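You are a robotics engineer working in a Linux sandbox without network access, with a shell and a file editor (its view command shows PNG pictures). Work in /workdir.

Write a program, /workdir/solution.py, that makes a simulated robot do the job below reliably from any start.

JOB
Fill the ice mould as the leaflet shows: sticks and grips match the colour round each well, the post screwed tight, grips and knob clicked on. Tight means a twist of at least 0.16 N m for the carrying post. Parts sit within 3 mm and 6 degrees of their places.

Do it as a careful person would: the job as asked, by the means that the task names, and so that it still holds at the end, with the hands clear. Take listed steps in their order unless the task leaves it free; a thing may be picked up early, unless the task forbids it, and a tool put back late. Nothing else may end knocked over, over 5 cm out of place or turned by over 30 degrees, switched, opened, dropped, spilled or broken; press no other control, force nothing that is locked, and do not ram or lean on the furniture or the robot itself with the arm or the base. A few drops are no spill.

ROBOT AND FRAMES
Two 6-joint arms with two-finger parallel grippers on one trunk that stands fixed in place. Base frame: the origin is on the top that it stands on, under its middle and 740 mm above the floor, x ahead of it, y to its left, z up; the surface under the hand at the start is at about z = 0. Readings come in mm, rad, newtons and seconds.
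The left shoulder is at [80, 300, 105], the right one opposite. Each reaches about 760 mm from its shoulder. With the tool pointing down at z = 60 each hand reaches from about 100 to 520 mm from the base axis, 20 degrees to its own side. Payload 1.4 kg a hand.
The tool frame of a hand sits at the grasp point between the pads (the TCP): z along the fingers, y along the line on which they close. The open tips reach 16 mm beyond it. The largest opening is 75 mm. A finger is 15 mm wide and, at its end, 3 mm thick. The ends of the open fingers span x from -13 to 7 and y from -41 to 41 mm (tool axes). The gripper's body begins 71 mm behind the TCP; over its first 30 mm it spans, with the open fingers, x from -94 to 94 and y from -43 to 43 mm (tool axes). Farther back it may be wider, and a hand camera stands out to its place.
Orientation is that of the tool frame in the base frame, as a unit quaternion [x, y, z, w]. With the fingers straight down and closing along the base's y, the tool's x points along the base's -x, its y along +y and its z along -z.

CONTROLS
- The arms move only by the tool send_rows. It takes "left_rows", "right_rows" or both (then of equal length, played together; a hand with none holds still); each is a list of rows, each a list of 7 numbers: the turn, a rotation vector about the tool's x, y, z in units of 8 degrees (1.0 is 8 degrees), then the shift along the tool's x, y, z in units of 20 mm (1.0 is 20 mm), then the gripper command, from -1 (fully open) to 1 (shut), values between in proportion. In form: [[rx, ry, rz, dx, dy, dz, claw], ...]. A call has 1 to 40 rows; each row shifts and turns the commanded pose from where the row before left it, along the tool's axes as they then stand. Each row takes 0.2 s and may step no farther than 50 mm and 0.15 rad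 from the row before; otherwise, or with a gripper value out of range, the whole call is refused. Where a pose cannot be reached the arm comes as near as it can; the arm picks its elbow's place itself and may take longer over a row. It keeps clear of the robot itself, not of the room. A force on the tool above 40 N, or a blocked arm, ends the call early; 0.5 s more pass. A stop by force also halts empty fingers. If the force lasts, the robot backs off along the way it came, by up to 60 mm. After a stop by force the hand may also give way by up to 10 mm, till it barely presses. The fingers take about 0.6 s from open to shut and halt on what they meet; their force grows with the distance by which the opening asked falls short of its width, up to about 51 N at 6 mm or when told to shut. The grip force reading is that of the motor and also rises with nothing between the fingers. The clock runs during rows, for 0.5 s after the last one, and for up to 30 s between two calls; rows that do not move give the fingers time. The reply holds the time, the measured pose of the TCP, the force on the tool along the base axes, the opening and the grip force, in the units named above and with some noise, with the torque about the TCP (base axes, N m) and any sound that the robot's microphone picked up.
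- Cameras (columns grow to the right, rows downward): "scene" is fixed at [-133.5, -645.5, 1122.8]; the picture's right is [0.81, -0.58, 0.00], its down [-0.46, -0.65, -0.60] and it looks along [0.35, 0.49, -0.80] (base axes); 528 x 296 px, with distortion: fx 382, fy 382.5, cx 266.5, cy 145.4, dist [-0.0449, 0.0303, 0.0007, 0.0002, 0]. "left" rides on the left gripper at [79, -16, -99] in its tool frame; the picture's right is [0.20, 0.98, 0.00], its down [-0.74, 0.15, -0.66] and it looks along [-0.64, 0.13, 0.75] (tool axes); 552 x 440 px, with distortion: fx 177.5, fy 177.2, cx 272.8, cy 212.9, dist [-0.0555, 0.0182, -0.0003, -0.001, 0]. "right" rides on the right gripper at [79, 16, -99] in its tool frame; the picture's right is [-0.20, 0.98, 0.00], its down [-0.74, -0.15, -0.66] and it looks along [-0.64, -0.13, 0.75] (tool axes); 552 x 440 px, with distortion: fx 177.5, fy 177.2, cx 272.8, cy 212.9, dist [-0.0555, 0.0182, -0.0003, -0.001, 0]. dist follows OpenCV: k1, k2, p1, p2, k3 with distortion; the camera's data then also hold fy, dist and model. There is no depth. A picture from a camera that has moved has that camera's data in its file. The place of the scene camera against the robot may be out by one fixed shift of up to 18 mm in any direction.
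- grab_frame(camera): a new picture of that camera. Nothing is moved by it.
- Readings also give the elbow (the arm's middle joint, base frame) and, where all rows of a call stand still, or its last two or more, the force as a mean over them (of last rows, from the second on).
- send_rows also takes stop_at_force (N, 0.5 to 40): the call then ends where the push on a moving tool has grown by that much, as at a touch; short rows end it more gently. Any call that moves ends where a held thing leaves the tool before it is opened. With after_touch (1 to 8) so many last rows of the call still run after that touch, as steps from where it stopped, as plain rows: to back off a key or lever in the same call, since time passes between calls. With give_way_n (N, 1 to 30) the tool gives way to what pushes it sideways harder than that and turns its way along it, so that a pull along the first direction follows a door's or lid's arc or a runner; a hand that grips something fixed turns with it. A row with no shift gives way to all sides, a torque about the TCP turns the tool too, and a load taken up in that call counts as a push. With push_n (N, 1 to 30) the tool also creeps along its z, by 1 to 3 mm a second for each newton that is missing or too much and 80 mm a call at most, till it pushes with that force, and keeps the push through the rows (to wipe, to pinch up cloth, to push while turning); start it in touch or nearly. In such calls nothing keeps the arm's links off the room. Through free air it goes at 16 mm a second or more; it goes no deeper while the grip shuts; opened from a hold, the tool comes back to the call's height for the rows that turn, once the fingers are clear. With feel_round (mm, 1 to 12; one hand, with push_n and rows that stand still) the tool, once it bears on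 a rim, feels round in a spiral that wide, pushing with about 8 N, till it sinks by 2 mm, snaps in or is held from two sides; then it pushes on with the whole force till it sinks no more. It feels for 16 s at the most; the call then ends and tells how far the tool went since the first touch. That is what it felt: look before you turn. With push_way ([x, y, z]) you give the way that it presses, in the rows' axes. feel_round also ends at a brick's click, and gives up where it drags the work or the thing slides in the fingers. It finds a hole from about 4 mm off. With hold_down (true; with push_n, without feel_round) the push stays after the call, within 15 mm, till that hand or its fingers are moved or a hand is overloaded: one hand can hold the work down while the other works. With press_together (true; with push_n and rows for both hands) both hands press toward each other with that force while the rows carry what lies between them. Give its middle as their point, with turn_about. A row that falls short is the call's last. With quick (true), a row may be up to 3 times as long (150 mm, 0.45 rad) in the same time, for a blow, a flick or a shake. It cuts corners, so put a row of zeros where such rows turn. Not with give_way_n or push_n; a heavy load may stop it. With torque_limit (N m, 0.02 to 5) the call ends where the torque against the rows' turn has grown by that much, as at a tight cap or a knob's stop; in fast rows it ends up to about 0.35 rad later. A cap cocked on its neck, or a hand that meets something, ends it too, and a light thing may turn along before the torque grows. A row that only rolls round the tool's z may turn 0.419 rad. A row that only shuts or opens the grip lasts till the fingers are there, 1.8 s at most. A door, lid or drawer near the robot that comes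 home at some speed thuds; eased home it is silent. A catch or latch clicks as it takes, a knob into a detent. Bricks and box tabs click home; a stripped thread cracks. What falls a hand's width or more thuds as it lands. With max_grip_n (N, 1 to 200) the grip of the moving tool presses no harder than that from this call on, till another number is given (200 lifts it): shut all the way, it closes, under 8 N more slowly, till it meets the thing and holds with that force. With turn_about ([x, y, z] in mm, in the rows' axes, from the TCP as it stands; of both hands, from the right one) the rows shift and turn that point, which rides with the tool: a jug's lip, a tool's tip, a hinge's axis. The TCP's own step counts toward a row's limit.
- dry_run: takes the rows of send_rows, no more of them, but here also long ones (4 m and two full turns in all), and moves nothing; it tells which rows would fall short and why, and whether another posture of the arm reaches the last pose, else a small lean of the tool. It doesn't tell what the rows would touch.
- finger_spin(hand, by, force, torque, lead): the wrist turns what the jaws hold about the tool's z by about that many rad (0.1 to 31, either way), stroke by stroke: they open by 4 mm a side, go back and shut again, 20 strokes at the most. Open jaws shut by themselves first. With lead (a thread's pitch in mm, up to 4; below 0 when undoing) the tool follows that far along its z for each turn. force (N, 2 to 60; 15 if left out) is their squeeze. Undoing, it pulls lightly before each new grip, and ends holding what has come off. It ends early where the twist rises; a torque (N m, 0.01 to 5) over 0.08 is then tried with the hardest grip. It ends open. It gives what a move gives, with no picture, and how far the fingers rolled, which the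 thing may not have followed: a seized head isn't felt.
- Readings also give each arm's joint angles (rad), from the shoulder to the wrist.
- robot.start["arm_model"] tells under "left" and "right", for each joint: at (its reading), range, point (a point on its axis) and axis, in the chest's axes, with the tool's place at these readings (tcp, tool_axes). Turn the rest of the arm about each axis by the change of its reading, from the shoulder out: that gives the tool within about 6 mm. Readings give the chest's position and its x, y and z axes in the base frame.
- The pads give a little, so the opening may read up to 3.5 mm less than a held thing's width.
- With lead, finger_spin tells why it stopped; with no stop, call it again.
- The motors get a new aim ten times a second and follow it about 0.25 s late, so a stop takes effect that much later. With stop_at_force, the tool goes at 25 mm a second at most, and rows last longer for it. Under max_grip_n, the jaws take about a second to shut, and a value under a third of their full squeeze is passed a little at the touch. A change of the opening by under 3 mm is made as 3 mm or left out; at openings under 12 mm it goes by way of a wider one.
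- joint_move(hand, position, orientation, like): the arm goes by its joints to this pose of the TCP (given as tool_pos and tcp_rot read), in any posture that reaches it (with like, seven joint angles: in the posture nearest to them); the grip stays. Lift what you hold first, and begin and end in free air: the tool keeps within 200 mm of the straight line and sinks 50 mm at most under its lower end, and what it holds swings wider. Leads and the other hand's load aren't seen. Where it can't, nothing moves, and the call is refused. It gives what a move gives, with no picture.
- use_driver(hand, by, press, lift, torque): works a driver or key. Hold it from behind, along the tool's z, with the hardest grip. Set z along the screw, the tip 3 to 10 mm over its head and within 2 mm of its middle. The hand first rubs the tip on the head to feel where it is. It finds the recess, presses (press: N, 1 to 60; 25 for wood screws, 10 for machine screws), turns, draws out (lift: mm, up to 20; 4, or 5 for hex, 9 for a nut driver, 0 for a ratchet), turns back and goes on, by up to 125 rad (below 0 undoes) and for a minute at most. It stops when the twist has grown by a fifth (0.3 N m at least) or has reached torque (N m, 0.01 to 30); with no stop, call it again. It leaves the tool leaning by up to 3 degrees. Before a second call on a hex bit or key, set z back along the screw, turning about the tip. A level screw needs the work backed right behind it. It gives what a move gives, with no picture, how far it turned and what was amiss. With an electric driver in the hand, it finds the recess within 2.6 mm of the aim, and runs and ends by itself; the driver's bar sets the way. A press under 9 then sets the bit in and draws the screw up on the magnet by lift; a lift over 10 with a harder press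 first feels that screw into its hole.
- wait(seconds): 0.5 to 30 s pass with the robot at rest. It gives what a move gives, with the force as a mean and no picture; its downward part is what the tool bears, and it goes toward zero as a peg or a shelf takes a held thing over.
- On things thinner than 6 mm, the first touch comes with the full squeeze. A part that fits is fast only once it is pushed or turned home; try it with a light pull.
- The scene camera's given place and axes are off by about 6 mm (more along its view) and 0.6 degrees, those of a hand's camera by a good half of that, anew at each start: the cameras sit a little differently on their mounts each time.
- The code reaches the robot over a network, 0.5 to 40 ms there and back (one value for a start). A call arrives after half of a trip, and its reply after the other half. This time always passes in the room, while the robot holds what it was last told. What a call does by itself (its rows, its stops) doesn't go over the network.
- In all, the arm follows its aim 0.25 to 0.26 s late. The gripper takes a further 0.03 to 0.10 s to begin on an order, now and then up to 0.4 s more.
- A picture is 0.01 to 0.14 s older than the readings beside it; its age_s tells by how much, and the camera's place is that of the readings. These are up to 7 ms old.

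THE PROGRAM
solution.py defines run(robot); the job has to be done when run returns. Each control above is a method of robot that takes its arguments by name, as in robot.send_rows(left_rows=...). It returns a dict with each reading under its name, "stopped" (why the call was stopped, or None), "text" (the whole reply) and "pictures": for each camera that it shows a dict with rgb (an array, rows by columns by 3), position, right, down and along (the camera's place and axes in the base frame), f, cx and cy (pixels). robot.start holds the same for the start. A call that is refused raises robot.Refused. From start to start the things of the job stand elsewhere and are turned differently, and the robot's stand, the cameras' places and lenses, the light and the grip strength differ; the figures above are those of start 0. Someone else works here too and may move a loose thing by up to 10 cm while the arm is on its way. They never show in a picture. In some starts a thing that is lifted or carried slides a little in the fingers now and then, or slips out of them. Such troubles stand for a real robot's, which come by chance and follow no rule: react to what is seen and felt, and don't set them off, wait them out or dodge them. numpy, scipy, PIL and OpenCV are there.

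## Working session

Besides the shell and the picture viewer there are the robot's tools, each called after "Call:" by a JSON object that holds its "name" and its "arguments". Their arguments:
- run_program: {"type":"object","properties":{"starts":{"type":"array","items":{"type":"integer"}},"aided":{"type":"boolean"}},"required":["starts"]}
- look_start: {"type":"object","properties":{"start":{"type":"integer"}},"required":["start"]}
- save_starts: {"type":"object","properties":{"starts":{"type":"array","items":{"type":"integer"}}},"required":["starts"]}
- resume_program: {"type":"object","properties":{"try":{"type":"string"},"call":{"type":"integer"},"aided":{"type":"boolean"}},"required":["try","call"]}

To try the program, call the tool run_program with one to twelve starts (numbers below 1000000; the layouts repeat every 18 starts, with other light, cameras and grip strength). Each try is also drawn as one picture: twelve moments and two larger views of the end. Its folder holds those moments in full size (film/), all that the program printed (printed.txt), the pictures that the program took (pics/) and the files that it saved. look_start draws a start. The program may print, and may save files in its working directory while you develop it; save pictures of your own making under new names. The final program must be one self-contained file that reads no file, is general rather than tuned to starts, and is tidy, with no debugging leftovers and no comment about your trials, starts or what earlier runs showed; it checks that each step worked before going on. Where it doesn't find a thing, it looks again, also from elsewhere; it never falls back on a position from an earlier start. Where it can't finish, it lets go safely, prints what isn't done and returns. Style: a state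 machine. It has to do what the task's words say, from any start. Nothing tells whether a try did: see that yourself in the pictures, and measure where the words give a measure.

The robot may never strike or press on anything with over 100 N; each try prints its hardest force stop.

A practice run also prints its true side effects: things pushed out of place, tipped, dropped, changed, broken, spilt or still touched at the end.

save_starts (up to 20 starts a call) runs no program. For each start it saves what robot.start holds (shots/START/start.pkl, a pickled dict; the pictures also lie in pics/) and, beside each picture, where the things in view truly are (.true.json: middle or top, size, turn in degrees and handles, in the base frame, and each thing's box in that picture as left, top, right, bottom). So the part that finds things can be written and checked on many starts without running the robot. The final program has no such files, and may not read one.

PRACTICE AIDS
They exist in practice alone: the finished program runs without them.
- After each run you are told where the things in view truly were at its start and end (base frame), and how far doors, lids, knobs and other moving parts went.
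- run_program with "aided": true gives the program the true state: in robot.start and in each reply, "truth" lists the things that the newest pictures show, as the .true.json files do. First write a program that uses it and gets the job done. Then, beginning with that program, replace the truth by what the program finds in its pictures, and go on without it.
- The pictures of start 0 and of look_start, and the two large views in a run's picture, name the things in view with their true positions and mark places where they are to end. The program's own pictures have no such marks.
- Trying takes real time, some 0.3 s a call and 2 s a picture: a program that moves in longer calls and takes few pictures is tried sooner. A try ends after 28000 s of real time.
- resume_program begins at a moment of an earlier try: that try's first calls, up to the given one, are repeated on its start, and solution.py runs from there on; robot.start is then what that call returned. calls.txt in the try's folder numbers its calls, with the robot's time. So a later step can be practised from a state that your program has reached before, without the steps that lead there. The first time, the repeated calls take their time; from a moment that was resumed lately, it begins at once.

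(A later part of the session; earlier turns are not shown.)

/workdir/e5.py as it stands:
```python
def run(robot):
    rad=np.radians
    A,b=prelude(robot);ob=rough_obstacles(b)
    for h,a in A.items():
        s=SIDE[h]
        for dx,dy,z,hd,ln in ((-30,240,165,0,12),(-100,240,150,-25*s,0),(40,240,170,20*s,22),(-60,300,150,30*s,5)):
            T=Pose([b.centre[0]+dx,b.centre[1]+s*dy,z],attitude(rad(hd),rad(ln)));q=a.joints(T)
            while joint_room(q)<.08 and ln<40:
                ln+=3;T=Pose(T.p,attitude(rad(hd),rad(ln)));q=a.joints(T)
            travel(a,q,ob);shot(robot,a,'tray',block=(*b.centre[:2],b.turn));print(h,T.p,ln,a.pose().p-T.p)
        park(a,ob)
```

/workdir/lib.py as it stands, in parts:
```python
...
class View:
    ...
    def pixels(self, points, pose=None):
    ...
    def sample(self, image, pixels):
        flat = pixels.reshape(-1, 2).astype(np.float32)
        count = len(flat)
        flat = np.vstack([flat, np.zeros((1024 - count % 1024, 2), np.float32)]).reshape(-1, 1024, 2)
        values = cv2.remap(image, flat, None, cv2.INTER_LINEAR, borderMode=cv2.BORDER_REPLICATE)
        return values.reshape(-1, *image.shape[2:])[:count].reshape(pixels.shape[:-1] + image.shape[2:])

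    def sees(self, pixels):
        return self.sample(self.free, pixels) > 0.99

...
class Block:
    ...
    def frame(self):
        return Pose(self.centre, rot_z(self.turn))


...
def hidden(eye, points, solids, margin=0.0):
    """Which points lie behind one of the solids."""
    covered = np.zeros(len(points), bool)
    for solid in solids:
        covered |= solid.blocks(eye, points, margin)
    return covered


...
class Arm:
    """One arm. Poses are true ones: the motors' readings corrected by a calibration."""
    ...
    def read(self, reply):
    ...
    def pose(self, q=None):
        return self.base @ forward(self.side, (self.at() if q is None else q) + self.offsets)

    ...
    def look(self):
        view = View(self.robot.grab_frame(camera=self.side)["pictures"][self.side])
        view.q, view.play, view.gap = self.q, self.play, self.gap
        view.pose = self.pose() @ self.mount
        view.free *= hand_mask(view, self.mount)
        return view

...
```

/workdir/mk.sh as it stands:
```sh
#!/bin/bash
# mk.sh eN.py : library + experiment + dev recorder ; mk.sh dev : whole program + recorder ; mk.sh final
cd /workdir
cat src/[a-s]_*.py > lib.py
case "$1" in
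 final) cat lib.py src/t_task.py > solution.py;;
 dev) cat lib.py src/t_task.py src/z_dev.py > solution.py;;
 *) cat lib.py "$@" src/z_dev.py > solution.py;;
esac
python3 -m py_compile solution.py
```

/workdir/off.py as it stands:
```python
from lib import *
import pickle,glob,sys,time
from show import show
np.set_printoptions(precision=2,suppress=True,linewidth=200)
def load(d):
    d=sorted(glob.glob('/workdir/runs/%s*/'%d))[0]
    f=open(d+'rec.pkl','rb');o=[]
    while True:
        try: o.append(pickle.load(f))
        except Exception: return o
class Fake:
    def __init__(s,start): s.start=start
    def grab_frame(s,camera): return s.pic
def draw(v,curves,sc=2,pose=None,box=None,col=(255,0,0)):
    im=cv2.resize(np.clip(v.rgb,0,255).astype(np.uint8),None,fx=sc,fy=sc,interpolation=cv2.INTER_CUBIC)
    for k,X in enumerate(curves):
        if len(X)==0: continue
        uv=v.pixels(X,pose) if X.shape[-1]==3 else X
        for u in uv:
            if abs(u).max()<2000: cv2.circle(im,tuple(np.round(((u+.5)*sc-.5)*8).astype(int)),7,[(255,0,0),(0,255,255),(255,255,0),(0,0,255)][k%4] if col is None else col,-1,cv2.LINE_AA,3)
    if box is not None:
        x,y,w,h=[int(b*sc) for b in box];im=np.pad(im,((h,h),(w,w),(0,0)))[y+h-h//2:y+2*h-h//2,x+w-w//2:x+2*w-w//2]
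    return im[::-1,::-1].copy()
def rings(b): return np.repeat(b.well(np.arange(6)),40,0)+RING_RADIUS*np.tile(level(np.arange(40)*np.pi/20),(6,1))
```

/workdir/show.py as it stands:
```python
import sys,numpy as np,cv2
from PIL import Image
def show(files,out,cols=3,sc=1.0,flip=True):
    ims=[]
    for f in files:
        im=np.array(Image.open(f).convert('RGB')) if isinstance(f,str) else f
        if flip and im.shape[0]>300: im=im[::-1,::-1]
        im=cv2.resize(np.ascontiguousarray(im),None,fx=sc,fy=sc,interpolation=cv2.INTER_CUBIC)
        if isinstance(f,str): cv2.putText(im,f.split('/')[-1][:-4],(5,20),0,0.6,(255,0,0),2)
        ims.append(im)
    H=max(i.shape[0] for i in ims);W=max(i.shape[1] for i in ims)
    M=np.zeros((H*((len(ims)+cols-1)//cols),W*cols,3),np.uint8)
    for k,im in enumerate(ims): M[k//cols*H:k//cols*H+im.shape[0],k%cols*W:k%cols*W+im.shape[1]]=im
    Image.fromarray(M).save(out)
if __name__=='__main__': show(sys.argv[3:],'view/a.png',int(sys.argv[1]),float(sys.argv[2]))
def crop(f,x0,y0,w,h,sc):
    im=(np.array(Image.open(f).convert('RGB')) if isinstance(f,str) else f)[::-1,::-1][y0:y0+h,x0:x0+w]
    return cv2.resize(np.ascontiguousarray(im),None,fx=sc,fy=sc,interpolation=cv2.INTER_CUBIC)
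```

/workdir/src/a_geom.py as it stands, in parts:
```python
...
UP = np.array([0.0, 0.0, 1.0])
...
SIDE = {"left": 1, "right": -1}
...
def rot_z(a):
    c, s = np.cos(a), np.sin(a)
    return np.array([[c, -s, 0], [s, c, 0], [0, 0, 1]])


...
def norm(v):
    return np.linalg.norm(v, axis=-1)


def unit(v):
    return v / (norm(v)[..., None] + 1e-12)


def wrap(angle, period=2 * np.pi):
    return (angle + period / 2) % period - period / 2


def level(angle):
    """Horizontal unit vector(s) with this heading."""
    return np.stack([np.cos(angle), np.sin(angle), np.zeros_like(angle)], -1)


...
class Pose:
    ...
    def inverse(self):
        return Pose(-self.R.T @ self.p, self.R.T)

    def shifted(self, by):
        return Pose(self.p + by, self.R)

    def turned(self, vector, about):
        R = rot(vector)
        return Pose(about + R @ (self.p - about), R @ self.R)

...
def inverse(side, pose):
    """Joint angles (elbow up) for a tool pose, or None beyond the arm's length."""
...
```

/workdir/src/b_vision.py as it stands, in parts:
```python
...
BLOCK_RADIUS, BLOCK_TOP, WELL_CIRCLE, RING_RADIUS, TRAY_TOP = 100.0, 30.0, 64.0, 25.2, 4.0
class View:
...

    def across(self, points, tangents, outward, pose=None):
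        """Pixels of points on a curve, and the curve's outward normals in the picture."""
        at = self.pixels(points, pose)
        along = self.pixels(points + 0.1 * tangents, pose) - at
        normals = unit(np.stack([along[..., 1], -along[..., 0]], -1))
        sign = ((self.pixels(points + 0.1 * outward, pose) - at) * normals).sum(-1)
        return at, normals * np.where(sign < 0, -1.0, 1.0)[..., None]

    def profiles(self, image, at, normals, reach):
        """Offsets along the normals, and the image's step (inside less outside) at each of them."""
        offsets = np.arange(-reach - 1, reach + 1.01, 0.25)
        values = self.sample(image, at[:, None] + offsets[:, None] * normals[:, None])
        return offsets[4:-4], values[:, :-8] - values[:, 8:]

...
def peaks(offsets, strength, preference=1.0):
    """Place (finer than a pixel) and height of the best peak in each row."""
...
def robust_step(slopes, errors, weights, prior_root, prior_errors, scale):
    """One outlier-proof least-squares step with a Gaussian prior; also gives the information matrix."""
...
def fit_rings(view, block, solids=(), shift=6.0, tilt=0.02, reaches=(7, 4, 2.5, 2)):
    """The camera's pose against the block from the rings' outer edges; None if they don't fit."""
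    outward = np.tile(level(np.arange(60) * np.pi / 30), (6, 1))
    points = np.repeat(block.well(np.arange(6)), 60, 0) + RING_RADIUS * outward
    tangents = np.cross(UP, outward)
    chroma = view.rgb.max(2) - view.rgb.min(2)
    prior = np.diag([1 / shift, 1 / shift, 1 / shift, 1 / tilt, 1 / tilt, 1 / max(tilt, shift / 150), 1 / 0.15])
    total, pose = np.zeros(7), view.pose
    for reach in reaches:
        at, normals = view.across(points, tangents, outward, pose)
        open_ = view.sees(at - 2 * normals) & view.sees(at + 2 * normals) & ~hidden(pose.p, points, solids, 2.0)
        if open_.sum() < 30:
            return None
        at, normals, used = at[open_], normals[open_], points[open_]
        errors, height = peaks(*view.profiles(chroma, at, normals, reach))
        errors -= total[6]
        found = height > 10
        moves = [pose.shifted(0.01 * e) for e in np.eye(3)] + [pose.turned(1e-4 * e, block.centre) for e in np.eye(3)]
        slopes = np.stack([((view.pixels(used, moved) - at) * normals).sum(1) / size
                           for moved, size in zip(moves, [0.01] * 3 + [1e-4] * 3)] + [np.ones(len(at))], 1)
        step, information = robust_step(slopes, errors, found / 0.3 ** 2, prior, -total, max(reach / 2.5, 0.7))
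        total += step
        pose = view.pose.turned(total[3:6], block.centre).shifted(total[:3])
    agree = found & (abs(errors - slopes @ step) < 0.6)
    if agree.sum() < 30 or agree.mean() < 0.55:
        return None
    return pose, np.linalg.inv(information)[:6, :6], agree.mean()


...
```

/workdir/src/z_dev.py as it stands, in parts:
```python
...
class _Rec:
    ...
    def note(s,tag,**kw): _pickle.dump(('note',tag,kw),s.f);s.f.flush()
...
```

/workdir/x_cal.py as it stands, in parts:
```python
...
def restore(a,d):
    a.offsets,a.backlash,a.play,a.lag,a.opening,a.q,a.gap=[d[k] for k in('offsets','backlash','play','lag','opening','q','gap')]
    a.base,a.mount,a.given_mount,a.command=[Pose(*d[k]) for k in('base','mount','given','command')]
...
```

```bash
cd /workdir; for s in 0 8 2 16; do echo == $s; cut -c1-260 runs/008_start$s/log.txt | head -28; done; ls -l --time-style=full-iso runs/008_start*/rec.pkl
```

```text
== 0
search 0.6428091 [362. -12.  30.] 0.9969788519637462
339 candidates
  pred err [ 5.99 -0.46 -4.23] [-0.07  0.49  0.16] 0.99
  pred err [-0.83 -2.34  0.09] [-0.13 -0.09 -0.12] 0.99
  pred err [-0.    0.07 -0.32] [ 0.08  0.18 -0.08] 0.96
  pred err [0.69 0.14 0.45] [-0.18  0.14 -0.07] 0.99
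  pred err [-0.85 -0.09 -0.89] [-0.06  0.13 -0.01] 0.90
  pred err [-0.21  0.24 -0.25] [0.1  0.25 0.09] 0.96
  pred err [-0.09 -0.63  0.68] [0.12 0.1  0.08] 0.97
left off [  0.     6.11   4.35   7.89 -36.12 -20.31] back [3.91 1.33 0.3  0.76 1.63 1.97] base [ 11.16 -10.67   0.  ] [ 59.97 299.97   3.06] misfit [0.72 0.76 1.12 0.97 1.08 0.69] block [347.12 -19.19  30.  ] 35.437247150014244
search 0.47959366 [356.  -6.  30.] 0.9966666666666667
336 candidates
  pred err [-6.54  2.03 -2.52] [0.19 0.62 0.07] 0.92
  pred err [1.49 0.61 1.6 ] [ 0.   -0.37  0.21] 1.00
  pred err [0.4  0.89 0.75] [-0.36  0.11 -0.  ] 1.00
  pred err [ 1.69  0.98 -0.22] [-0.09  0.29  0.05] 1.00
  pred err [ 0.22 -0.23 -0.31] [-0.09  0.12  0.03] 0.98
  pred err [ 0.43 -0.55 -0.25] [0.26 0.08 0.12] 0.91
  pred err [-0.27  0.36  0.19] [0.03 0.16 0.07] 0.96
right off [ -0.    11.84  -8.99  42.93 -14.2   49.97] back [3.62 1.38 0.3  0.69 2.38 1.32] base [-3.3  -9.25  0.  ] [  59.99 -300.      0.64] misfit [1.25 0.93 0.6  1.55 1.3  0.82] block [344.62  -5.88  30.  ] 36.229477904587746
link [  2.65  -0.02   4.66 -11.26   0.02  -4.66]
block [347.94 -13.77  30.  ] 35.58883195515556 [([353.0, -12.0, 22.0], 36.0)]
left [317.94 226.23 165.  ] 12 [-1.12  0.34 -2.47]
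left [247.94 226.23 150.  ] 0 [-1.39  0.72  0.48]
left [387.94 226.23 170.  ] 22 [1.58 0.55 0.19]
left [287.94 286.23 150.  ] 5 [0.27 0.85 0.07]
right [ 317.94 -253.77  165.  ] 12 [ 0.12 -0.92 -1.75]
right [ 247.94 -253.77  150.  ] 0 [ 0.5  -0.41  1.65]
== 8
search 0.30489206 [ 396. -134.   30.] 0.9955947136563876
124 candidates
LOST
search 0.4841193 [ 388. -116.   30.] 1.0
  pred err [-4.69 11.58 -8.45] [ 0.29  0.34 -0.66] 1.00
  pred err [-0.12 -2.08  0.89] [-0.31 -0.27  0.02] 1.00
  pred err [-0.48  0.9  -1.01] [-0.17  0.03 -0.03] 0.98
  pred err [-0.47 -1.61  0.35] [0.1  0.2  0.06] 0.97
  pred err [-0.29 -0.47  0.87] [-0.05  0.18 -0.05] 1.00
  pred err [ 0.15  0.45 -0.01] [-0.02  0.11  0.17] 0.99
  pred err [-0.55  0.18 -0.86] [ 0.06 -0.07  0.21] 1.00
left off [ 0.    7.43 14.1  -8.92  6.46 13.04] back [3.45 1.05 0.49 1.27 1.98 2.18] base [  3.87 -19.01   0.  ] [ 59.97 299.99   1.39] misfit [0.56 0.29 0.99 0.36 0.74 1.16] block [ 391.83 -127.13   30.  ] 31.157884285281142
search 0.79796624 [ 398. -126.   30.] 1.0
332 candidates
  pred err [-2.99 -0.49 -3.3 ] [ 0.03  0.34 -0.08] 1.00
  pred err [1.06 0.35 1.6 ] [-0.14 -0.   -0.1 ] 1.00
  pred err [ 0.01 -0.07 -0.3 ] [-0.11 -0.1   0.12] 1.00
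  pred err [ 0.79 -0.37  0.52] [0.04 0.02 0.01] 1.00
  pred err [0.27 0.36 0.44] [ 0.03 -0.04 -0.06] 1.00
  pred err [0.79 1.31 0.02] [-0.14 -0.37  0.04] 1.00
  pred err [ 0.48  0.31 -0.24] [-0.12 -0.   -0.01] 1.00
right off [  0.     4.96  -7.94 -46.22  -7.67  18.59] back [2.92 1.1  1.26 2.65 2.38 1.9 ] base [-8.69 -7.7   0.  ] [  59.99 -299.99    1.42] misfit [0.89 0.78 0.84 0.65 0.97 0.62] block [ 405.55 -124.71   30.  ] 31.455609427443605
link [23.97  0.11  0.4  18.77 -0.11 -0.4 ]
block [ 402.09 -118.65   30.  ] 32.53137992192001 [([393.0, -128.0, 22.0], 31.0)]
left [372.09 121.35 165.  ] 12 [ 0.68  0.1  -3.64]
left [302.09 121.35 150.  ] 3 [-1.79 -0.17 -0.64]
left [442.09 121.35 170.  ] 22 [ 0.13 -0.38 -0.23]
left [342.09 181.35 150.  ] 5 [-1.77 -0.09 -1.01]
== 2
search 0.6041431 [ 260. -170.   30.] 0.9944444444444445
221 candidates
LOST
search 0.8032243 [ 312. -194.   30.] 0.8591549295774648
  pred err [  6.18 -10.57  -4.54] [0.43 0.08 0.49] 0.86
LOST
search 0.8378959 [ 314. -196.   30.] 0.8920454545454546
  pred err [ 0.39 -0.84 -2.42] [-0.12 -0.29  0.04] 0.89
  pred err [ 0.   -0.52  1.94] [0.29 0.09 0.08] 0.99
  pred err [ 0.84 -0.43 -0.18] [-0.06  0.03 -0.06] 0.96
  pred err [ 1.67  1.67 -1.26] [-0.08  0.04  0.07] 0.97
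  pred err [ 0.31  0.53 -0.21] [-0.16  0.02  0.05] 0.96
  pred err [-1.66  0.43  1.47] [ 0.02  0.02 -0.13] 0.93
left off [  0.    15.79   7.52  20.92  33.83 -13.57] back [3.21 0.87 0.31 0.81 2.88 1.22] base [  3.47 -18.69   0.  ] [ 59.94 299.99   3.18] misfit [1.57 0.34 1.38 0.8  0.41 0.75] block [ 312.34 -196.93   30.  ] 36.5313437739075
search 0.75307256 [ 322. -190.   30.] 1.0
379 candidates
  pred err [-1.37  1.54 -1.83] [-0.14 -0.06  0.  ] 1.00
  pred err [-1.36 -1.07  0.24] [ 0.03  0.28 -0.03] 1.00
  pred err [-0.19 -0.06 -0.41] [ 0.19 -0.17  0.04] 1.00
  pred err [0.66 0.46 0.35] [0.06 0.08 0.  ] 1.00
  pred err [-0.55  0.35 -0.56] [-0.1  -0.32 -0.09] 1.00
  pred err [-0.51 -0.27 -0.77] [ 0.09 -0.05 -0.06] 1.00
  pred err [ 0.15 -0.46  0.83] [-0.09  0.2   0.09] 1.00
right off [  0.     0.15  -2.08 -30.37  25.38   2.04] back [3.26 0.94 0.3  1.2  2.13 1.93] base [-5.39 -3.64  0.  ] [  59.99 -299.99    2.2 ] misfit [0.53 0.54 0.65 0.83 1.09 0.42] block [ 323.5  -203.69   30.  ] 35.733457733887676
link [15.99  0.12 -1.51 29.94 -0.12  1.51]
block [ 320.38 -194.34   30.  ] 37.44744973667009 [([315.0, -201.0, 22.0], 36.0)]
left [290.38  45.66 165.  ] 12 [-0.52  0.32 -1.48]
left [220.38  45.66 150.  ] 0 [-1.84  1.39 -2.29]
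== 16
search 0.732888 [390.  -2.  30.] 1.0
322 candidates
  pred err [ 0.99  5.82 -4.8 ] [ 0.03 -0.41  0.  ] 0.99
  pred err [ 1.82 -0.29  0.64] [-0.08 -0.06 -0.11] 1.00
  pred err [-0.28  0.11 -0.1 ] [ 0.37 -0.01  0.08] 1.00
  pred err [ 0.58 -0.66  1.08] [0.3  0.15 0.07] 1.00
  pred err [-0.25 -0.41 -0.25] [-0.03  0.2  -0.02] 0.98
  pred err [ 0.94 -0.14  0.16] [-0.03  0.05  0.02] 0.99
  pred err [ 0.28 -1.1  -0.05] [ 0.1  -0.15 -0.08] 1.00
left off [  0.     0.99  -3.11 -48.99  36.16 -49.98] back [3.47 1.39 0.3  0.64 2.36 1.89] base [5.2  5.81 0.  ] [ 60.04 299.97   6.12] misfit [0.73 0.55 0.84 0.73 0.93 0.72] block [398.94   5.77  30.  ] 18.630082677107712
search 0.4436541 [366.  -4.  30.] 0.9761904761904762
254 candidates
  pred err [-5.66  0.19 -2.95] [-0.93  0.82  0.28] 1.00
  pred err [-0.07  1.01 -0.32] [-0.03 -0.07  0.11] 1.00
  pred err [-1.17  0.19  1.39] [ 0.12 -0.51  0.28] 1.00
  pred err [-1.58 -1.4  -0.44] [-0.05  0.24 -0.06] 0.99
  pred err [ 0.77 -0.27  0.4 ] [-0.16  0.34 -0.06] 1.00
  pred err [1.19 0.68 0.61] [-0.03  0.18 -0.07] 1.00
  pred err [ 0.48 -0.18 -0.52] [-0.01 -0.17 -0.  ] 1.00
right off [ -0.    24.66  -0.54 -53.66   9.14  35.62] back [3.28 1.27 0.88 0.89 2.36 1.56] base [ -4.27 -21.7    0.  ] [  59.88 -299.98    5.38] misfit [0.63 0.73 0.95 0.41 1.51 0.65] block [395.25   3.35  30.  ] 18.386679619281832
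link [-8.22 -0.03 -0.49 -3.96  0.03  0.49]
block [396.48   2.51  30.  ] 18.159386061321538 [([384.0, 1.0, 22.0], 18.0)]
left [366.48 242.51 165.  ] 12 [ 1.02 -0.43 -2.19]
left [296.48 242.51 150.  ] 0 [-1.31  0.48 -0.57]
left [436.48 242.51 170.  ] 22 [ 0.88  0.45 -1.42]
left [336.48 302.51 150.  ] 5 [-0.09 -0.43 -0.57]
right [ 366.48 -237.49  165.  ] 12 [-1.52 -0.71 -2.69]
right [ 296.48 -237.49  150.  ] 0 [-0.65  0.96  0.49]
-rw-r--r-- 1 agent agent 19646582 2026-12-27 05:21:01.145403872 +0000 runs/008_start0/rec.pkl
-rw-r--r-- 1 agent agent 19644560 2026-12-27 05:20:52.432731201 +0000 runs/008_start16/rec.pkl
-rw-r--r-- 1 agent agent 19646230 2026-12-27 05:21:05.747703847 +0000 runs/008_start2/rec.pkl
-rw-r--r-- 1 agent agent 19645074 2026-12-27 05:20:51.144912898 +0000 runs/008_start8/rec.pkl
```

```bash
cd /workdir && cat > src/c_parts.py <<'E'

# ---------------------------------------------------------------- parts

# Each shape is a stack of cylinders (radius, from, to), measured from its foot.
SHAPES = {
    "post": [(10.0, 0, 80), (13.7, 80, 102.5), (6.0, 102.5, 114)],
    "tube": [(17.0, 0, 50)],
    "stick": [(11.5, 0, 60)],
    "grip": [(21.0, 0, 27), (8.7, 27, 49)],
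    "knob": [(14.0, 0, 18), (21.0, 18, 31)],
}


class Part:
    def __init__(self, kind, colour, foot, axis=UP):
        self.kind, self.colour, self.foot, self.axis = kind, colour, np.array(foot, float), unit(np.array(axis, float))
        self.shape = SHAPES[kind]
        self.height, self.radius = self.shape[-1][2], max(step[0] for step in self.shape)

    def __str__(self):
        return " ".join(filter(None, [self.colour, self.kind]))

    def moved(self, pose):
        return Part(self.kind, self.colour, pose(self.foot), pose.R @ self.axis)

    def blocks(self, eye, points, margin, beyond=1.0):
        """Whether the line of sight to each point (or so many times as far) passes through the part."""
        start, rays = eye - self.foot, points - eye
        z, dz = start @ self.axis, rays @ self.axis
        dz = np.where(abs(dz) < 1e-6, 1e-6, dz)
        start, rays = start - z * self.axis, rays - dz[:, None] * self.axis
        a, b = (rays * rays).sum(1) + 1e-9, rays @ start
        hit = np.zeros(len(points), bool)
        for radius, low, high in self.shape:
            root = b * b - a * (start @ start - (radius + margin) ** 2)
            half = np.sqrt(np.maximum(root, 0))
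            t0, t1 = (low - margin - z) / dz, (high + margin - z) / dz
            enter = np.maximum(np.maximum((-b - half) / a, np.minimum(t0, t1)), 0)
            leave = np.minimum(np.minimum((half - b) / a, np.maximum(t0, t1)), beyond)
            hit |= (root > 0) & (enter < leave)
        return hit

    def outline(self, eye, spacing=2.0):
        """Points on the part's silhouette, the directions along it, and those out of it."""
        toward = eye - self.foot
        toward = toward - (toward @ self.axis) * self.axis
        u = unit(toward + 1e-6 * np.cross(self.axis, [1, 0.3, 0]))
        v = np.cross(self.axis, u)
        points, tangents, outward = [], [], []
        for radius, low, high in self.shape:
            angles = np.arange(0, 2 * np.pi, spacing / radius)[:, None]
            radial = np.cos(angles) * u + np.sin(angles) * v
            for z, sign in ((low, -1), (high, 1)):
                points.append(self.foot + z * self.axis + radius * radial)
                tangents.append(np.cross(self.axis, radial))
                outward.append(radial + sign * self.axis)
            if norm(toward) > 1.05 * radius:
                heights = np.arange(low + spacing, high - spacing / 2, spacing)[:, None]
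                graze = np.arccos(radius / norm(toward))
                for radial in np.cos(graze) * u + np.sin(graze) * np.array([v, -v]):
                    points.append(self.foot + heights * self.axis + radius * radial)
                    tangents.append(np.tile(self.axis, (len(heights), 1)))
                    outward.append(np.tile(radial, (len(heights), 1)))
        points, tangents, outward = np.vstack(points), np.vstack(tangents), np.vstack(outward)
        outer = ~self.blocks(eye, points + 0.05 * outward, 0.0, beyond=9.0)
        return points[outer], tangents[outer], outward[outer]

E
./mk.sh x_cal.py e5.py; cat >> off.py <<'E'
exec(open('/workdir/x_cal.py').read())
def tparts(truth,G=None):
    o=[]
    for t in truth:
        n=t['name'].split()
        if n[1] not in SHAPES: continue
        col={'cucumber':'green','carrot':'orange','beetroot':'purple'}.get(n[0],n[0] if n[1]=='grip' else None)
        p=Part(n[1],col,[*t['centre'][:2],t['foot_top_z'][0]]);o.append(p.moved(G) if G else p)
    return o
def shots(run):
    R=load(run);F=Fake(R[0][2]);A={h:Arm(F,h) for h in SIDE};o=[]
    for i,(name,kw,r) in enumerate(R):
        if name=='note' and kw=='shot':
            a=A[r['arm']['side']];restore(a,r['arm']);F.pic=R[i-1][2];v=a.look();v.side=a.side;v.note=r;v.truth=F.pic.get('truth');v.tool=a.pose();v.mount=a.mount;o.append(v)
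    return o,R
def align(v,R):
    b=Block(*v.note['block']);t=[t for n,k,r in R if n!='note' for t in r.get('truth') or [] if 'block' in t['name']][-1]
    tb=Block(*t['centre'][:2],b.turn+wrap(np.radians(t['yaw']+120)-b.turn,np.pi/3));return b.frame()@tb.frame().inverse()
E
cat > d6.py <<'E'
from off import *
V,R=shots(sys.argv[1]);ims=[]
for v in [V[int(k)] for k in sys.argv[2:]]:
    P=tparts(v.truth,align(v,R));ims.append(draw(v,[p.outline(v.pose.p,3)[0] for p in P],2,box=(276,170,440,300)))
show(ims,'view/a.png',2,1,flip=False)
E
python3 d6.py 008_start16 0 1 4 6
```

```text
(no output)
```

View /workdir/view/a.png

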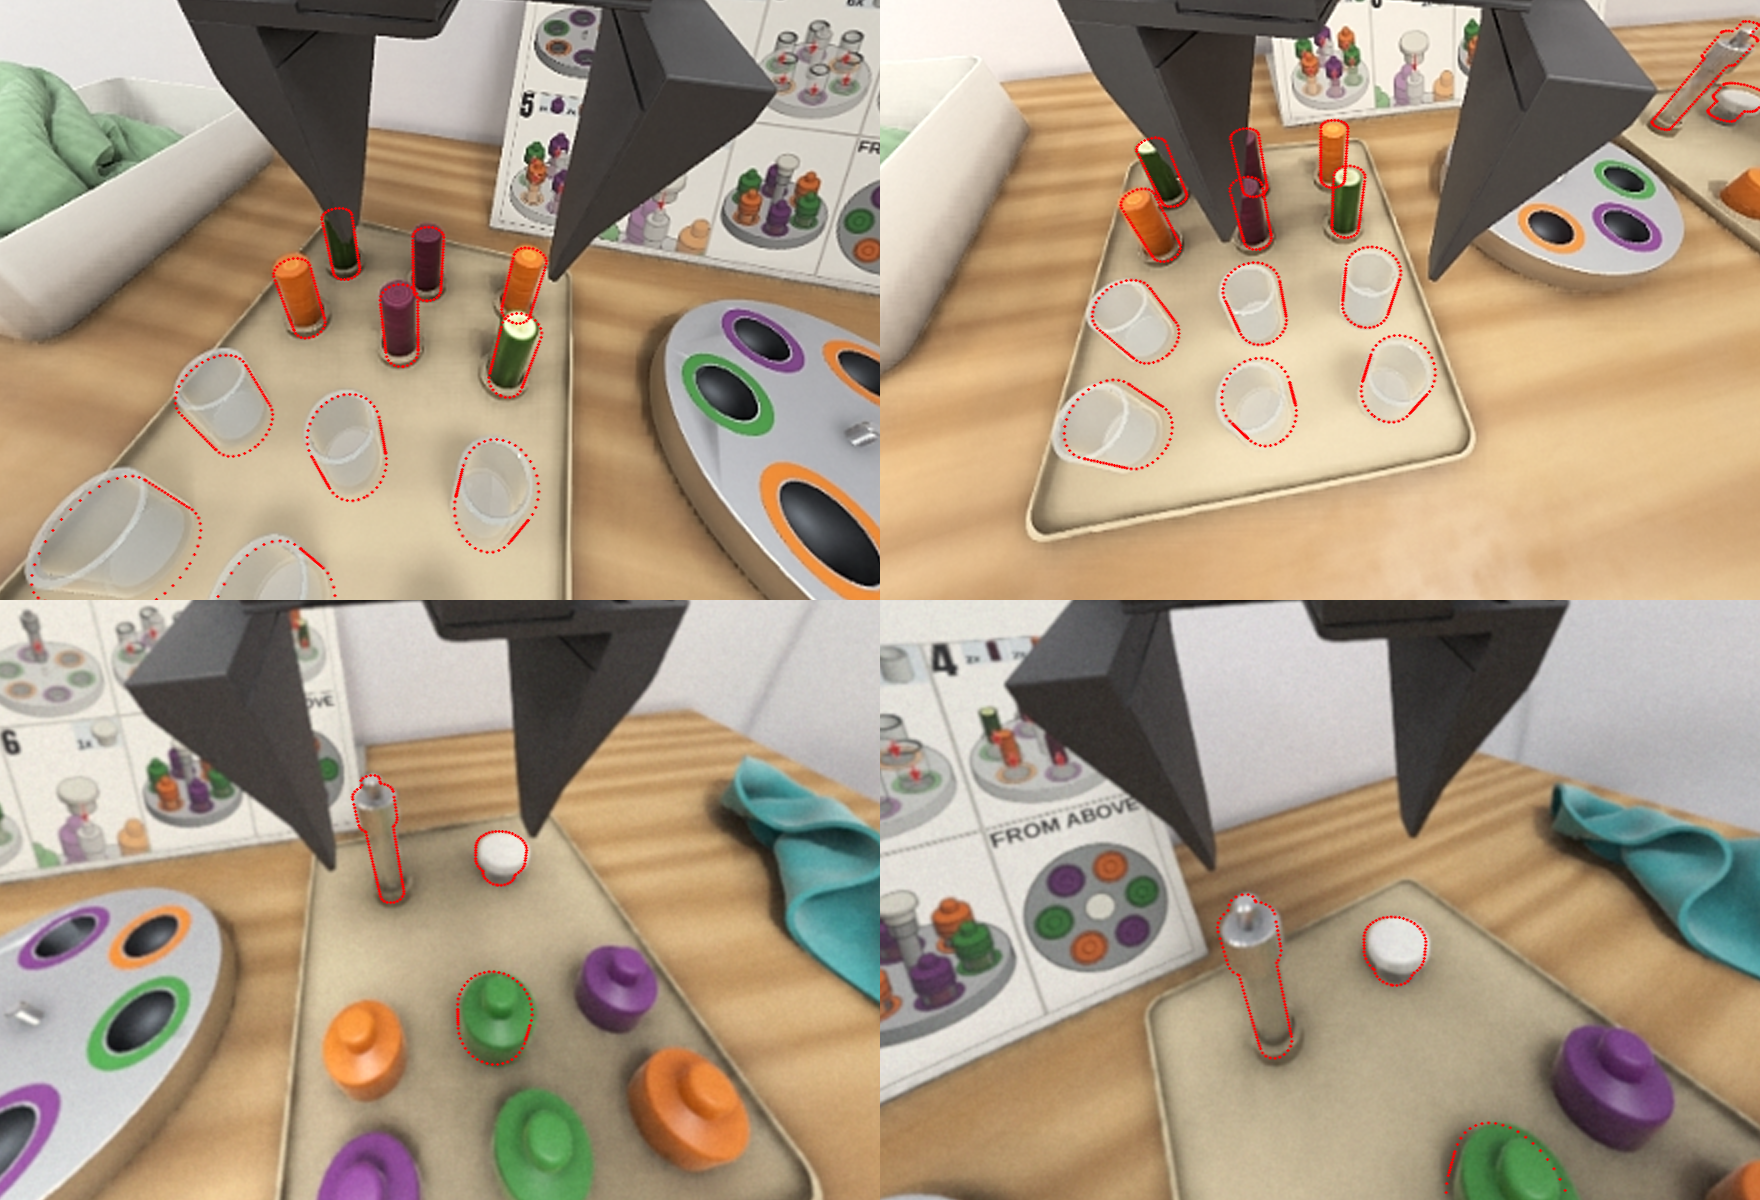

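```bash
cd /workdir && cat > d7.py <<'E'
from off import *
S={}
for run in ('008_start0','008_start8','008_start16','008_start2'):
    V,R=shots(run)
    for v in V:
        P=tparts(v.truth,align(v,R));G=align(v,R)
        g=[p for p in P if p.kind=='grip']
        if g and v.side=='right':
            t=[t for t in v.truth if 'grip' in t['name']][0];Rz=G.R@rot_z(np.radians(t['yaw']+90))
            P+=[Part('grip','orange',g[0].foot+Rz@[0,75,0]),Part('grip','purple',g[0].foot+Rz@[0,-75,0])]
        for p in P:
            if norm(p.foot-v.pose.p)>350: continue
            rng=np.random.default_rng(0);r,lo,hi=p.shape[0] if p.kind!='knob' else p.shape[1]
            X=p.foot+level(rng.uniform(0,7,100))*rng.uniform(0,r-5,(100,1))+UP*rng.uniform(lo+(12 if p.kind=='stick' else 3),hi-(14 if p.kind=='stick' else 3),(100,1))
            at=v.pixels(X);ok=v.sees(at)&~hidden(v.pose.p,X,[o for o in P if o is not p],2)
            if ok.sum()>50: S.setdefault(str(p),{}).setdefault(run,[]).append(v.sample(v.rgb,at)[ok])
            if p.kind=='tube':
                X=p.foot+[0,37,0]+level(rng.uniform(0,7,100))*5;at=v.pixels(X);ok=v.sees(at)&~hidden(v.pose.p,X,P,2)
                if ok.sum()>50: S.setdefault('tray',{}).setdefault(run,[]).append(v.sample(v.rgb,at)[ok])
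                X=p.foot+UP*50+level(rng.uniform(0,7,100))*15.7
for k,d in S.items():
    for run,c in d.items():
        c=np.vstack(c);n=norm(c);print(k,run,np.median(unit(c),0),unit(c).std(0),np.percentile(n,[5,50,95]))
E
python3 d7.py
```

```text
tube 008_start0 [0.59 0.59 0.55] [0.01 0.   0.01] [249.07 306.46 344.35]
tube 008_start8 [0.6  0.59 0.54] [0.01 0.   0.01] [264.26 332.52 381.53]
tube 008_start16 [0.6  0.59 0.55] [0.01 0.   0.01] [283.96 334.79 368.45]
tube 008_start2 [0.59 0.59 0.56] [0.01 0.   0.01] [278.14 330.46 354.58]
green stick 008_start0 [0.56 0.76 0.32] [0.02 0.03 0.04] [ 51.27  84.84 122.85]
green stick 008_start8 [0.56 0.76 0.33] [0.02 0.04 0.06] [ 65.19  98.68 346.08]
green stick 008_start16 [0.56 0.75 0.33] [0.02 0.04 0.05] [ 67.13  94.74 201.38]
green stick 008_start2 [0.57 0.75 0.34] [0.02 0.05 0.07] [ 70.06  91.61 386.76]
tray 008_start0 [0.64 0.59 0.49] [0.01 0.   0.01] [266.63 304.42 339.98]
tray 008_start8 [0.64 0.59 0.49] [0.01 0.   0.01] [299.09 342.34 387.01]
tray 008_start16 [0.64 0.59 0.49] [0.01 0.   0.01] [311.32 346.79 368.76]
tray 008_start2 [0.63 0.59 0.5 ] [0.01 0.   0.01] [306.91 337.42 345.38]
orange stick 008_start0 [0.9  0.42 0.11] [0.01 0.01 0.02] [137.69 173.8  208.38]
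orange stick 008_start8 [0.89 0.43 0.13] [0.02 0.02 0.03] [168.34 203.76 256.66]
orange stick 008_start16 [0.9  0.43 0.12] [0.01 0.01 0.02] [163.19 195.82 221.28]
orange stick 008_start2 [0.89 0.44 0.12] [0.01 0.02 0.03] [155.86 197.11 233.23]
purple stick 008_start0 [0.82 0.35 0.45] [0.02 0.03 0.02] [ 53.62  77.74 103.54]
purple stick 008_start8 [0.81 0.35 0.46] [0.03 0.04 0.03] [ 72.4  101.28 150.71]
purple stick 008_start16 [0.81 0.36 0.45] [0.02 0.03 0.02] [ 69.15  92.04 117.08]
purple stick 008_start2 [0.8  0.37 0.46] [0.02 0.03 0.02] [ 71.98  92.48 123.2 ]
post 008_start0 [0.66 0.59 0.46] [0.02 0.01 0.02] [169.07 205.99 270.74]
post 008_start8 [0.66 0.59 0.46] [0.02 0.01 0.02] [175.64 212.2  238.16]
post 008_start16 [0.66 0.59 0.47] [0.01 0.   0.01] [188.   221.54 261.81]
post 008_start2 [0.66 0.59 0.46] [0.01 0.   0.01] [196.02 223.64 236.25]
knob 008_start0 [0.58 0.58 0.57] [0.01 0.   0.01] [332.34 352.68 367.95]
knob 008_start8 [0.58 0.58 0.56] [0.01 0.   0.01] [356.9  408.26 432.65]
knob 008_start16 [0.59 0.58 0.56] [0.   0.   0.01] [347.72 385.98 399.11]
knob 008_start2 [0.58 0.58 0.57] [0.01 0.   0.01] [375.53 409.14 421.46]
green grip 008_start0 [0.44 0.79 0.42] [0.03 0.04 0.04] [117.05 168.68 235.95]
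green grip 008_start8 [0.43 0.8  0.41] [0.04 0.05 0.05] [129.18 191.84 284.36]
green grip 008_start16 [0.44 0.8  0.42] [0.03 0.04 0.04] [112.39 163.76 232.04]
green grip 008_start2 [0.44 0.8  0.41] [0.03 0.04 0.04] [147.35 227.73 291.28]
orange grip 008_start0 [0.82 0.5  0.26] [0.05 0.03 0.09] [209.14 291.54 354.52]
orange grip 008_start8 [0.84 0.49 0.23] [0.03 0.03 0.06] [196.94 262.78 293.26]
orange grip 008_start16 [0.84 0.49 0.23] [0.04 0.03 0.08] [198.82 271.44 343.52]
orange grip 008_start2 [0.84 0.49 0.22] [0.04 0.03 0.07] [198.18 268.48 319.14]
purple grip 008_start0 [0.64 0.39 0.66] [0.02 0.04 0.02] [113.59 187.19 273.86]
purple grip 008_start8 [0.64 0.39 0.66] [0.02 0.05 0.02] [135.34 229.09 316.01]
purple grip 008_start16 [0.64 0.38 0.67] [0.02 0.04 0.02] [112.22 180.69 260.25]
purple grip 008_start2 [0.65 0.36 0.67] [0.02 0.05 0.02] [164.42 235.48 336.25]
```

```bash
cd /workdir && cat >> src/c_parts.py <<'E'

# The colour of each part: direction in RGB, range of brightness, and the angle at which a colour is no longer like it.
NEUTRAL = (0.577, 0.577, 0.577)
LOOKS = {
    ("stick", "green"): ((0.56, 0.76, 0.33), 50, 170, 0.22), ("grip", "green"): ((0.44, 0.80, 0.41), 110, 300, 0.22),
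    ("stick", "orange"): ((0.89, 0.44, 0.13), 140, 290, 0.25), ("grip", "orange"): ((0.85, 0.48, 0.20), 180, 350, 0.18),
    ("stick", "purple"): ((0.81, 0.35, 0.46), 55, 180, 0.25), ("grip", "purple"): ((0.64, 0.38, 0.67), 110, 340, 0.22),
    ("tube", None): (NEUTRAL, 250, 400, 0.13), ("knob", None): (NEUTRAL, 230, 450, 0.09), ("post", None): (NEUTRAL, 130, 450, 0.11),
}


def likeness(rgb, kind, colour):
    """From 0 to 1, how much each pixel has the part's hue."""
    direction, low, _, limit = LOOKS[kind, colour]
    brightness = norm(rgb) + 1e-3
    angle = np.arccos(np.minimum(rgb @ unit(np.array(direction)) / brightness, 1))
    return (np.clip(1 - angle / limit, 0, 0.8) / 0.8 * (brightness > 0.6 * low)).astype(np.float32)


def edge_strength(view, part, at, normals, reach):
    """How much each place along the normals looks like the part's edge."""
    offsets, change = view.profiles(view.rgb, at, normals, reach)
    if part.kind == "post":
        return offsets, norm(change)
    direction, low, high, _ = LOOKS[part.kind, part.colour]
    direction = unit(np.array(direction, np.float32))
    unlike = norm(view.rgb - np.clip(view.rgb @ direction, low, high)[..., None] * direction)
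    toward = np.maximum(-view.profiles(unlike, at, normals, reach)[1], 0)
    return offsets, toward if part.kind == "tube" else np.sqrt(toward * norm(change))


def fit_part(views, part, spread, others=(), reaches=(5, 3, 2)):
    """The part moved onto its outline in the pictures, the share of the outline that agrees, and the covariance.

    The columns of spread are the likely moves: shifts of the part's middle and turns about it."""
    middle, faint = part.foot + part.axis * part.height / 2, {"tube": 4, "post": 9}.get(part.kind, 12)

    def motion(x):
        move = spread @ x[:-1]
        return Pose(np.zeros(3), np.eye(3)).turned(move[3:], middle).shifted(move[:3])

    total = np.zeros(spread.shape[1] + 1)
    for reach in reaches:
        now, rows = motion(total), []
        for view in views:
            points, tangents, outward = part.moved(now).outline(view.pose.p)
            at, normals = view.across(points, tangents, outward)
            shown = view.shows(points, at, others, 2.0)
            if shown.sum() < 12:
                continue
            points, at, normals = now.inverse()(points[shown]), at[shown], normals[shown]
            offsets, strength = edge_strength(view, part, at, normals, reach)
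            errors, height = peaks(offsets, strength, np.exp(-(offsets / reach) ** 2 / 2))
            slopes = [((view.pixels(motion(total + 1e-3 * e)(points)) - at) * normals).sum(1) / 1e-3 for e in np.eye(len(total))[:-1]]
            rows.append(np.column_stack([errors - 0.25 * total[-1], height > faint, *slopes, np.full(len(at), 0.25)]))
        if not rows:
            return part, 0.0, None
        rows = np.vstack(rows)
        errors, found, slopes = rows[:, 0], rows[:, 1], rows[:, 2:]
        step, information = robust_step(slopes, errors, found / 0.8 ** 2, np.eye(len(total)), -total, max(reach / 2, 1.0))
        total += step
    agree = found * (abs(errors - slopes @ step) < 0.9)
    return part.moved(motion(total)), agree.mean(), spread @ np.linalg.inv(information)[:-1, :-1] @ spread.T


def standing(aside, up):
    return np.diag([aside, aside, up, 0, 0, 0])[:, :3]


def standout(view, kind, colour, feet):
    """How well a part standing on each of the feet would stand out in the picture, and how far that counts."""
    radius, low, high = {"post": (13.7, 102.5, 102.5), "stick": (11.5, 14, 56), "knob": (21, 27, 31)}.get(kind, SHAPES[kind][0])
    toward = view.pose.p - feet
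    u = unit(toward * [1, 1, 0])[:, None]
    v = np.cross(UP, u)
    heights = np.linspace(low, high, 4)

    def mean(image, places):
        a, b, z = np.array(places).T[:, :, None]
        at = view.pixels(feet[:, None] + a * u + b * v + z * UP)
        seen = view.sees(at)
        return (view.sample(image, at) * seen).sum(1) / (seen.sum(1) + 1e-6), seen.mean(1)

    r, out, like = 0.65 * radius, radius + 5, likeness(view.rgb, kind, colour)
    inside, seen = mean(like, [(0, b, z) for b in (-r, r) for z in heights] + [(r, 0, low), (-r, 0, high), (0, 0, high)])
    around = [(0, b, z) for b in (-out, out) for z in heights] + [(-out, 0, high), (-0.7 * out, 0.7 * out, high), (-0.7 * out, -0.7 * out, high)]
    outside, _ = mean(like, around + [(out, 0, -2)] * 2)
    score = inside - outside
    if kind == "post":
        shade = np.log(view.rgb.mean(2) + 10)
        shaft, beside = ([(0, b, z) for b in (-w, w) for z in (20, 35, 50, 65)] for w in (6, 16))
        score = 0.6 * score + np.clip(mean(shade, beside)[0] - mean(shade, shaft)[0], -0.3, 0.3)
    return score, (seen > 0.7) * (toward[:, 2] / norm(toward) > 0.42) * seen


def search_parts(views, kind, colour, count, known):
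    """Up to so many parts of one kind that stand on the table, apart from the known ones."""
    x, y = np.meshgrid(np.arange(70, 600, 3.0), np.arange(-640, 560, 3.0), indexing="ij")
    feet = np.stack([x, y, np.full_like(x, TRAY_TOP)], -1).reshape(-1, 3)
    total, weight = np.zeros(len(feet)), np.zeros(len(feet))
    for view in views:
        near = np.flatnonzero((norm(feet - view.pose.p) < 430) & view.sees(view.pixels(feet + 25 * UP)))
        score, counts = standout(view, kind, colour, feet[near])
        total[near] += score * counts
        weight[near] += counts
    score, found = total / (weight + 0.6), []
    for part in known:
        score[norm((feet - part.foot)[:, :2]) < part.radius + 8] = 0
    for _ in range(count + 4):
        best = score.argmax()
        if len(found) == count or score[best] < 0.12:
            break
        part, share, _ = fit_part(views, Part(kind, colour, feet[best]), standing(4, 1.5), [*known, *found], (6, 4, 3, 2))
        part.score, part.share = score[best], share
        score[norm(feet - feet[best]) < (30 if share > 0.45 else 9)] = 0
        if share > 0.45:
            found.append(part)
    return found

E
python3 - <<'E'
s=open('/workdir/src/b_vision.py').read()
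s=s.replace('''    def across(self,''','''    def shows(self, points, pixels, solids, margin):
        """Which points are neither behind the hand nor behind one of the solids."""
        shown = self.sees(pixels)
        for solid in solids:
            shown &= ~solid.blocks(self.pose.p, points, margin)
        return shown

    def across(self,''')
s=s.replace("open_ = view.sees(at - 2 * normals) & view.sees(at + 2 * normals) & ~hidden(pose.p, points, solids, 2.0)","open_ = view.shows(points, at, solids, 2.0)")
open('/workdir/src/b_vision.py','w').write(s)
E
./mk.sh x_cal.py e5.py; cat > d8.py <<'E'
from off import *
for run in sys.argv[1:]:
    V,R=shots(run);G=align(V[0],R);T=tparts(V[0].truth,G)
    for h,W in (('left',[('stick',c,2) for c in('green','orange','purple')]+[('tube',None,6)]),('right',[('grip',c,2) for c in('green','orange','purple')]+[('knob',None,1),('post',None,1)])):
        vs=[v for v in V if v.side==h][:3];K=[]
        for kind,c,n in W:
            t=time.time();F=search_parts(vs,kind,c,n+1,K);K+=F[:n]
            for p in F:
                d=[p.foot-q.foot for q in T if str(q)==str(p) and norm(p.foot-q.foot)<20]
                print(run,'%14s'%p,p.foot,'%.2f %.2f'%(p.score,p.share),d[0] if d else '', 'EXTRA' if p not in K else '')
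            if len(F)<n: print('MISSING',kind,c)
    print(time.time()-t)
E
python3 d8.py 008_start16 008_start2
```

```text
008_start16    green stick [473.7  348.41  -0.08] 0.51 0.73 [ 3.18  1.69 -4.08] 
008_start16    green stick [403.53 201.88   5.07] 0.46 0.69 [2.6  1.36 1.07] 
008_start16   orange stick [415.47 354.79   4.38] 0.68 0.68 [4.96 4.24 0.38] 
008_start16   orange stick [465.99 197.41   4.43] 0.65 0.74 [5.05 0.72 0.43] 
008_start16   orange stick [453.9  199.68   2.25] 0.26 0.57 [-7.04  2.99 -1.75] EXTRA
008_start16   purple stick [469.24 273.16   5.07] 0.64 0.77 [3.51 1.46 1.07] 
008_start16   purple stick [408.98 277.74   4.63] 0.60 0.72 [3.26 2.2  0.63] 
008_start16           tube [338.52 359.4    4.43] 0.64 0.79 [3.02 4.06 0.43] 
008_start16           tube [277.93 365.95   0.5 ] 0.54 0.59 [ 1.44  7.77 -3.5 ] 
008_start16           tube [579.66 213.44   2.49] 0.52 0.49  
008_start16           tube [333.54 283.01   4.5 ] 0.49 0.71 [1.83 2.69 0.5 ] 
008_start16           tube [327.76 207.47   5.47] 0.44 0.69 [0.85 2.15 1.47] 
008_start16           tube [273.2  288.22   1.12] 0.35 0.65 [ 1.51  4.06 -2.88] 
008_start16           tube [438.42  76.52   2.64] 0.35 0.46  EXTRA
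008_start16     green grip [ 345.97 -265.62    5.62] 0.81 0.78 [-2.25 -1.99  1.62] 
008_start16     green grip [ 285.85 -266.2     2.98] 0.76 0.78  
008_start16    orange grip [ 286.44 -342.84    3.02] 0.72 0.78  
008_start16    orange grip [ 346.49 -188.81    2.04] 0.70 0.84  
008_start16    purple grip [ 347.17 -342.13    2.82] 0.80 0.79  
008_start16    purple grip [ 285.43 -188.93    1.26] 0.68 0.88  
008_start16           knob [ 466.99 -309.57    4.11] 0.76 0.76 [-1.35 -2.28  0.11] 
008_start16           post [ 465.06 -213.74    2.99] 0.48 0.51 [-2.02 -1.44 -1.01] 
0.36224818229675293
008_start2    green stick [352.91 195.23  -2.95] 0.57 0.64 [ 0.29  2.63 -6.95] 
008_start2    green stick [296.12  42.23   5.3 ] 0.36 0.60 [-0.3  1.1  1.3] 
008_start2   orange stick [356.74  43.54   3.06] 0.64 0.75 [ 0.34  0.89 -0.94] 
008_start2   orange stick [293.17 195.42   5.26] 0.63 0.78 [0.54 4.34 1.26] 
008_start2   purple stick [294.5  118.67   3.71] 0.63 0.74 [-0.02  2.56 -0.29] 
008_start2   purple stick [354.   118.31   5.44] 0.60 0.77 [-0.51  0.69  1.44] 
008_start2   purple stick [344.49 113.14   4.88] 0.19 0.52 [-10.01  -4.48   0.88] EXTRA
008_start2           tube [216.99 193.68   3.61] 0.53 0.71 [-0.67  4.49 -0.39] 
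008_start2           tube [218.63 117.09   3.48] 0.42 0.64 [-0.92  2.88 -0.52] 
008_start2           tube [220.41  40.61   2.71] 0.40 0.79 [-1.03  1.37 -1.29] 
MISSING tube None
008_start2     green grip [ 235.53 -427.27    3.42] 0.75 0.64  
008_start2     green grip [ 172.61 -425.41    4.11] 0.61 0.85  
008_start2    orange grip [ 236.45 -350.53    2.03] 0.61 0.66  
008_start2    orange grip [ 172.13 -502.37    2.2 ] 0.37 0.72 [-1.92 -2.24 -1.8 ] 
008_start2    purple grip [ 234.78 -503.61    4.12] 0.76 0.61  
008_start2    purple grip [ 173.18 -349.73    4.2 ] 0.62 0.83  
008_start2           knob [ 353.96 -473.66    5.45] 0.77 0.82 [-0.43 -2.09  1.45] 
MISSING post None
0.28729820251464844
```

```bash
cd /workdir && cat > d9.py <<'E'
from off import *
ims=[]
for run,ks in (('008_start16',(0,1)),('008_start0',(0,3)),('008_start8',(1,3))):
  V,R=shots(run);G=align(V[0],R);T=tparts(V[0].truth,G)
  for k in ks:
    v=V[k];C=sorted([p for p in T if p.kind=='tube' and v.sees(v.pixels(p.outline(v.pose.p)[0])).all()],key=lambda p:norm(p.foot-v.pose.p))
    for p in C[:1]+C[2:3]:
        q,sh,cov=fit_part([v],p,standing(4,1.5),[o for o in T if o is not p]);print(run,k,q.foot-p.foot,sh,np.sqrt(np.diag(cov))[:3])
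        u=v.pixels(q.foot+25*UP);rgb=v.rgb;v.rgb=(rgb-170)*2.2+128
        ims.append(draw(v,[q.outline(v.pose.p,5)[0]],5,box=(*u,84,84)));v.rgb=rgb
show(ims,'view/a.png',4,1,flip=False)
E
python3 d9.py
```

```text
008_start16 0 [1.2  2.19 0.21] 0.819047619047619 [0.36 0.17 1.24]
008_start16 0 [1.83 4.98 0.8 ] 0.7211538461538461 [0.07 0.73 1.04]
008_start16 1 [-1.09  3.04  0.64] 0.8269230769230769 [0.37 0.21 1.32]
008_start16 1 [-0.44  5.12  0.57] 0.8269230769230769 [0.35 0.64 1.23]
008_start0 0 [-0.43  1.74  0.59] 0.780952380952381 [0.25 0.2  1.23]
008_start0 0 [0.15 1.2  0.41] 0.6285714285714286 [0.64 0.22 1.29]
008_start0 3 [-0.9   1.16  0.61] 0.8461538461538461 [0.28 0.25 1.31]
008_start0 3 [-0.22  0.57 -0.01] 0.780952380952381 [0.61 0.31 1.24]
008_start8 1 [-2.76  1.27  0.34] 0.7428571428571429 [0.39 0.22 1.33]
008_start8 1 [-2.22 -0.87 -1.01] 0.7019230769230769 [0.38 0.7  1.31]
008_start8 3 [-2.31 -0.93  0.17] 0.7619047619047619 [0.38 0.1  1.28]
008_start8 3 [-1.77 -0.55 -0.02] 0.7428571428571429 [0.37 0.53 1.31]
```

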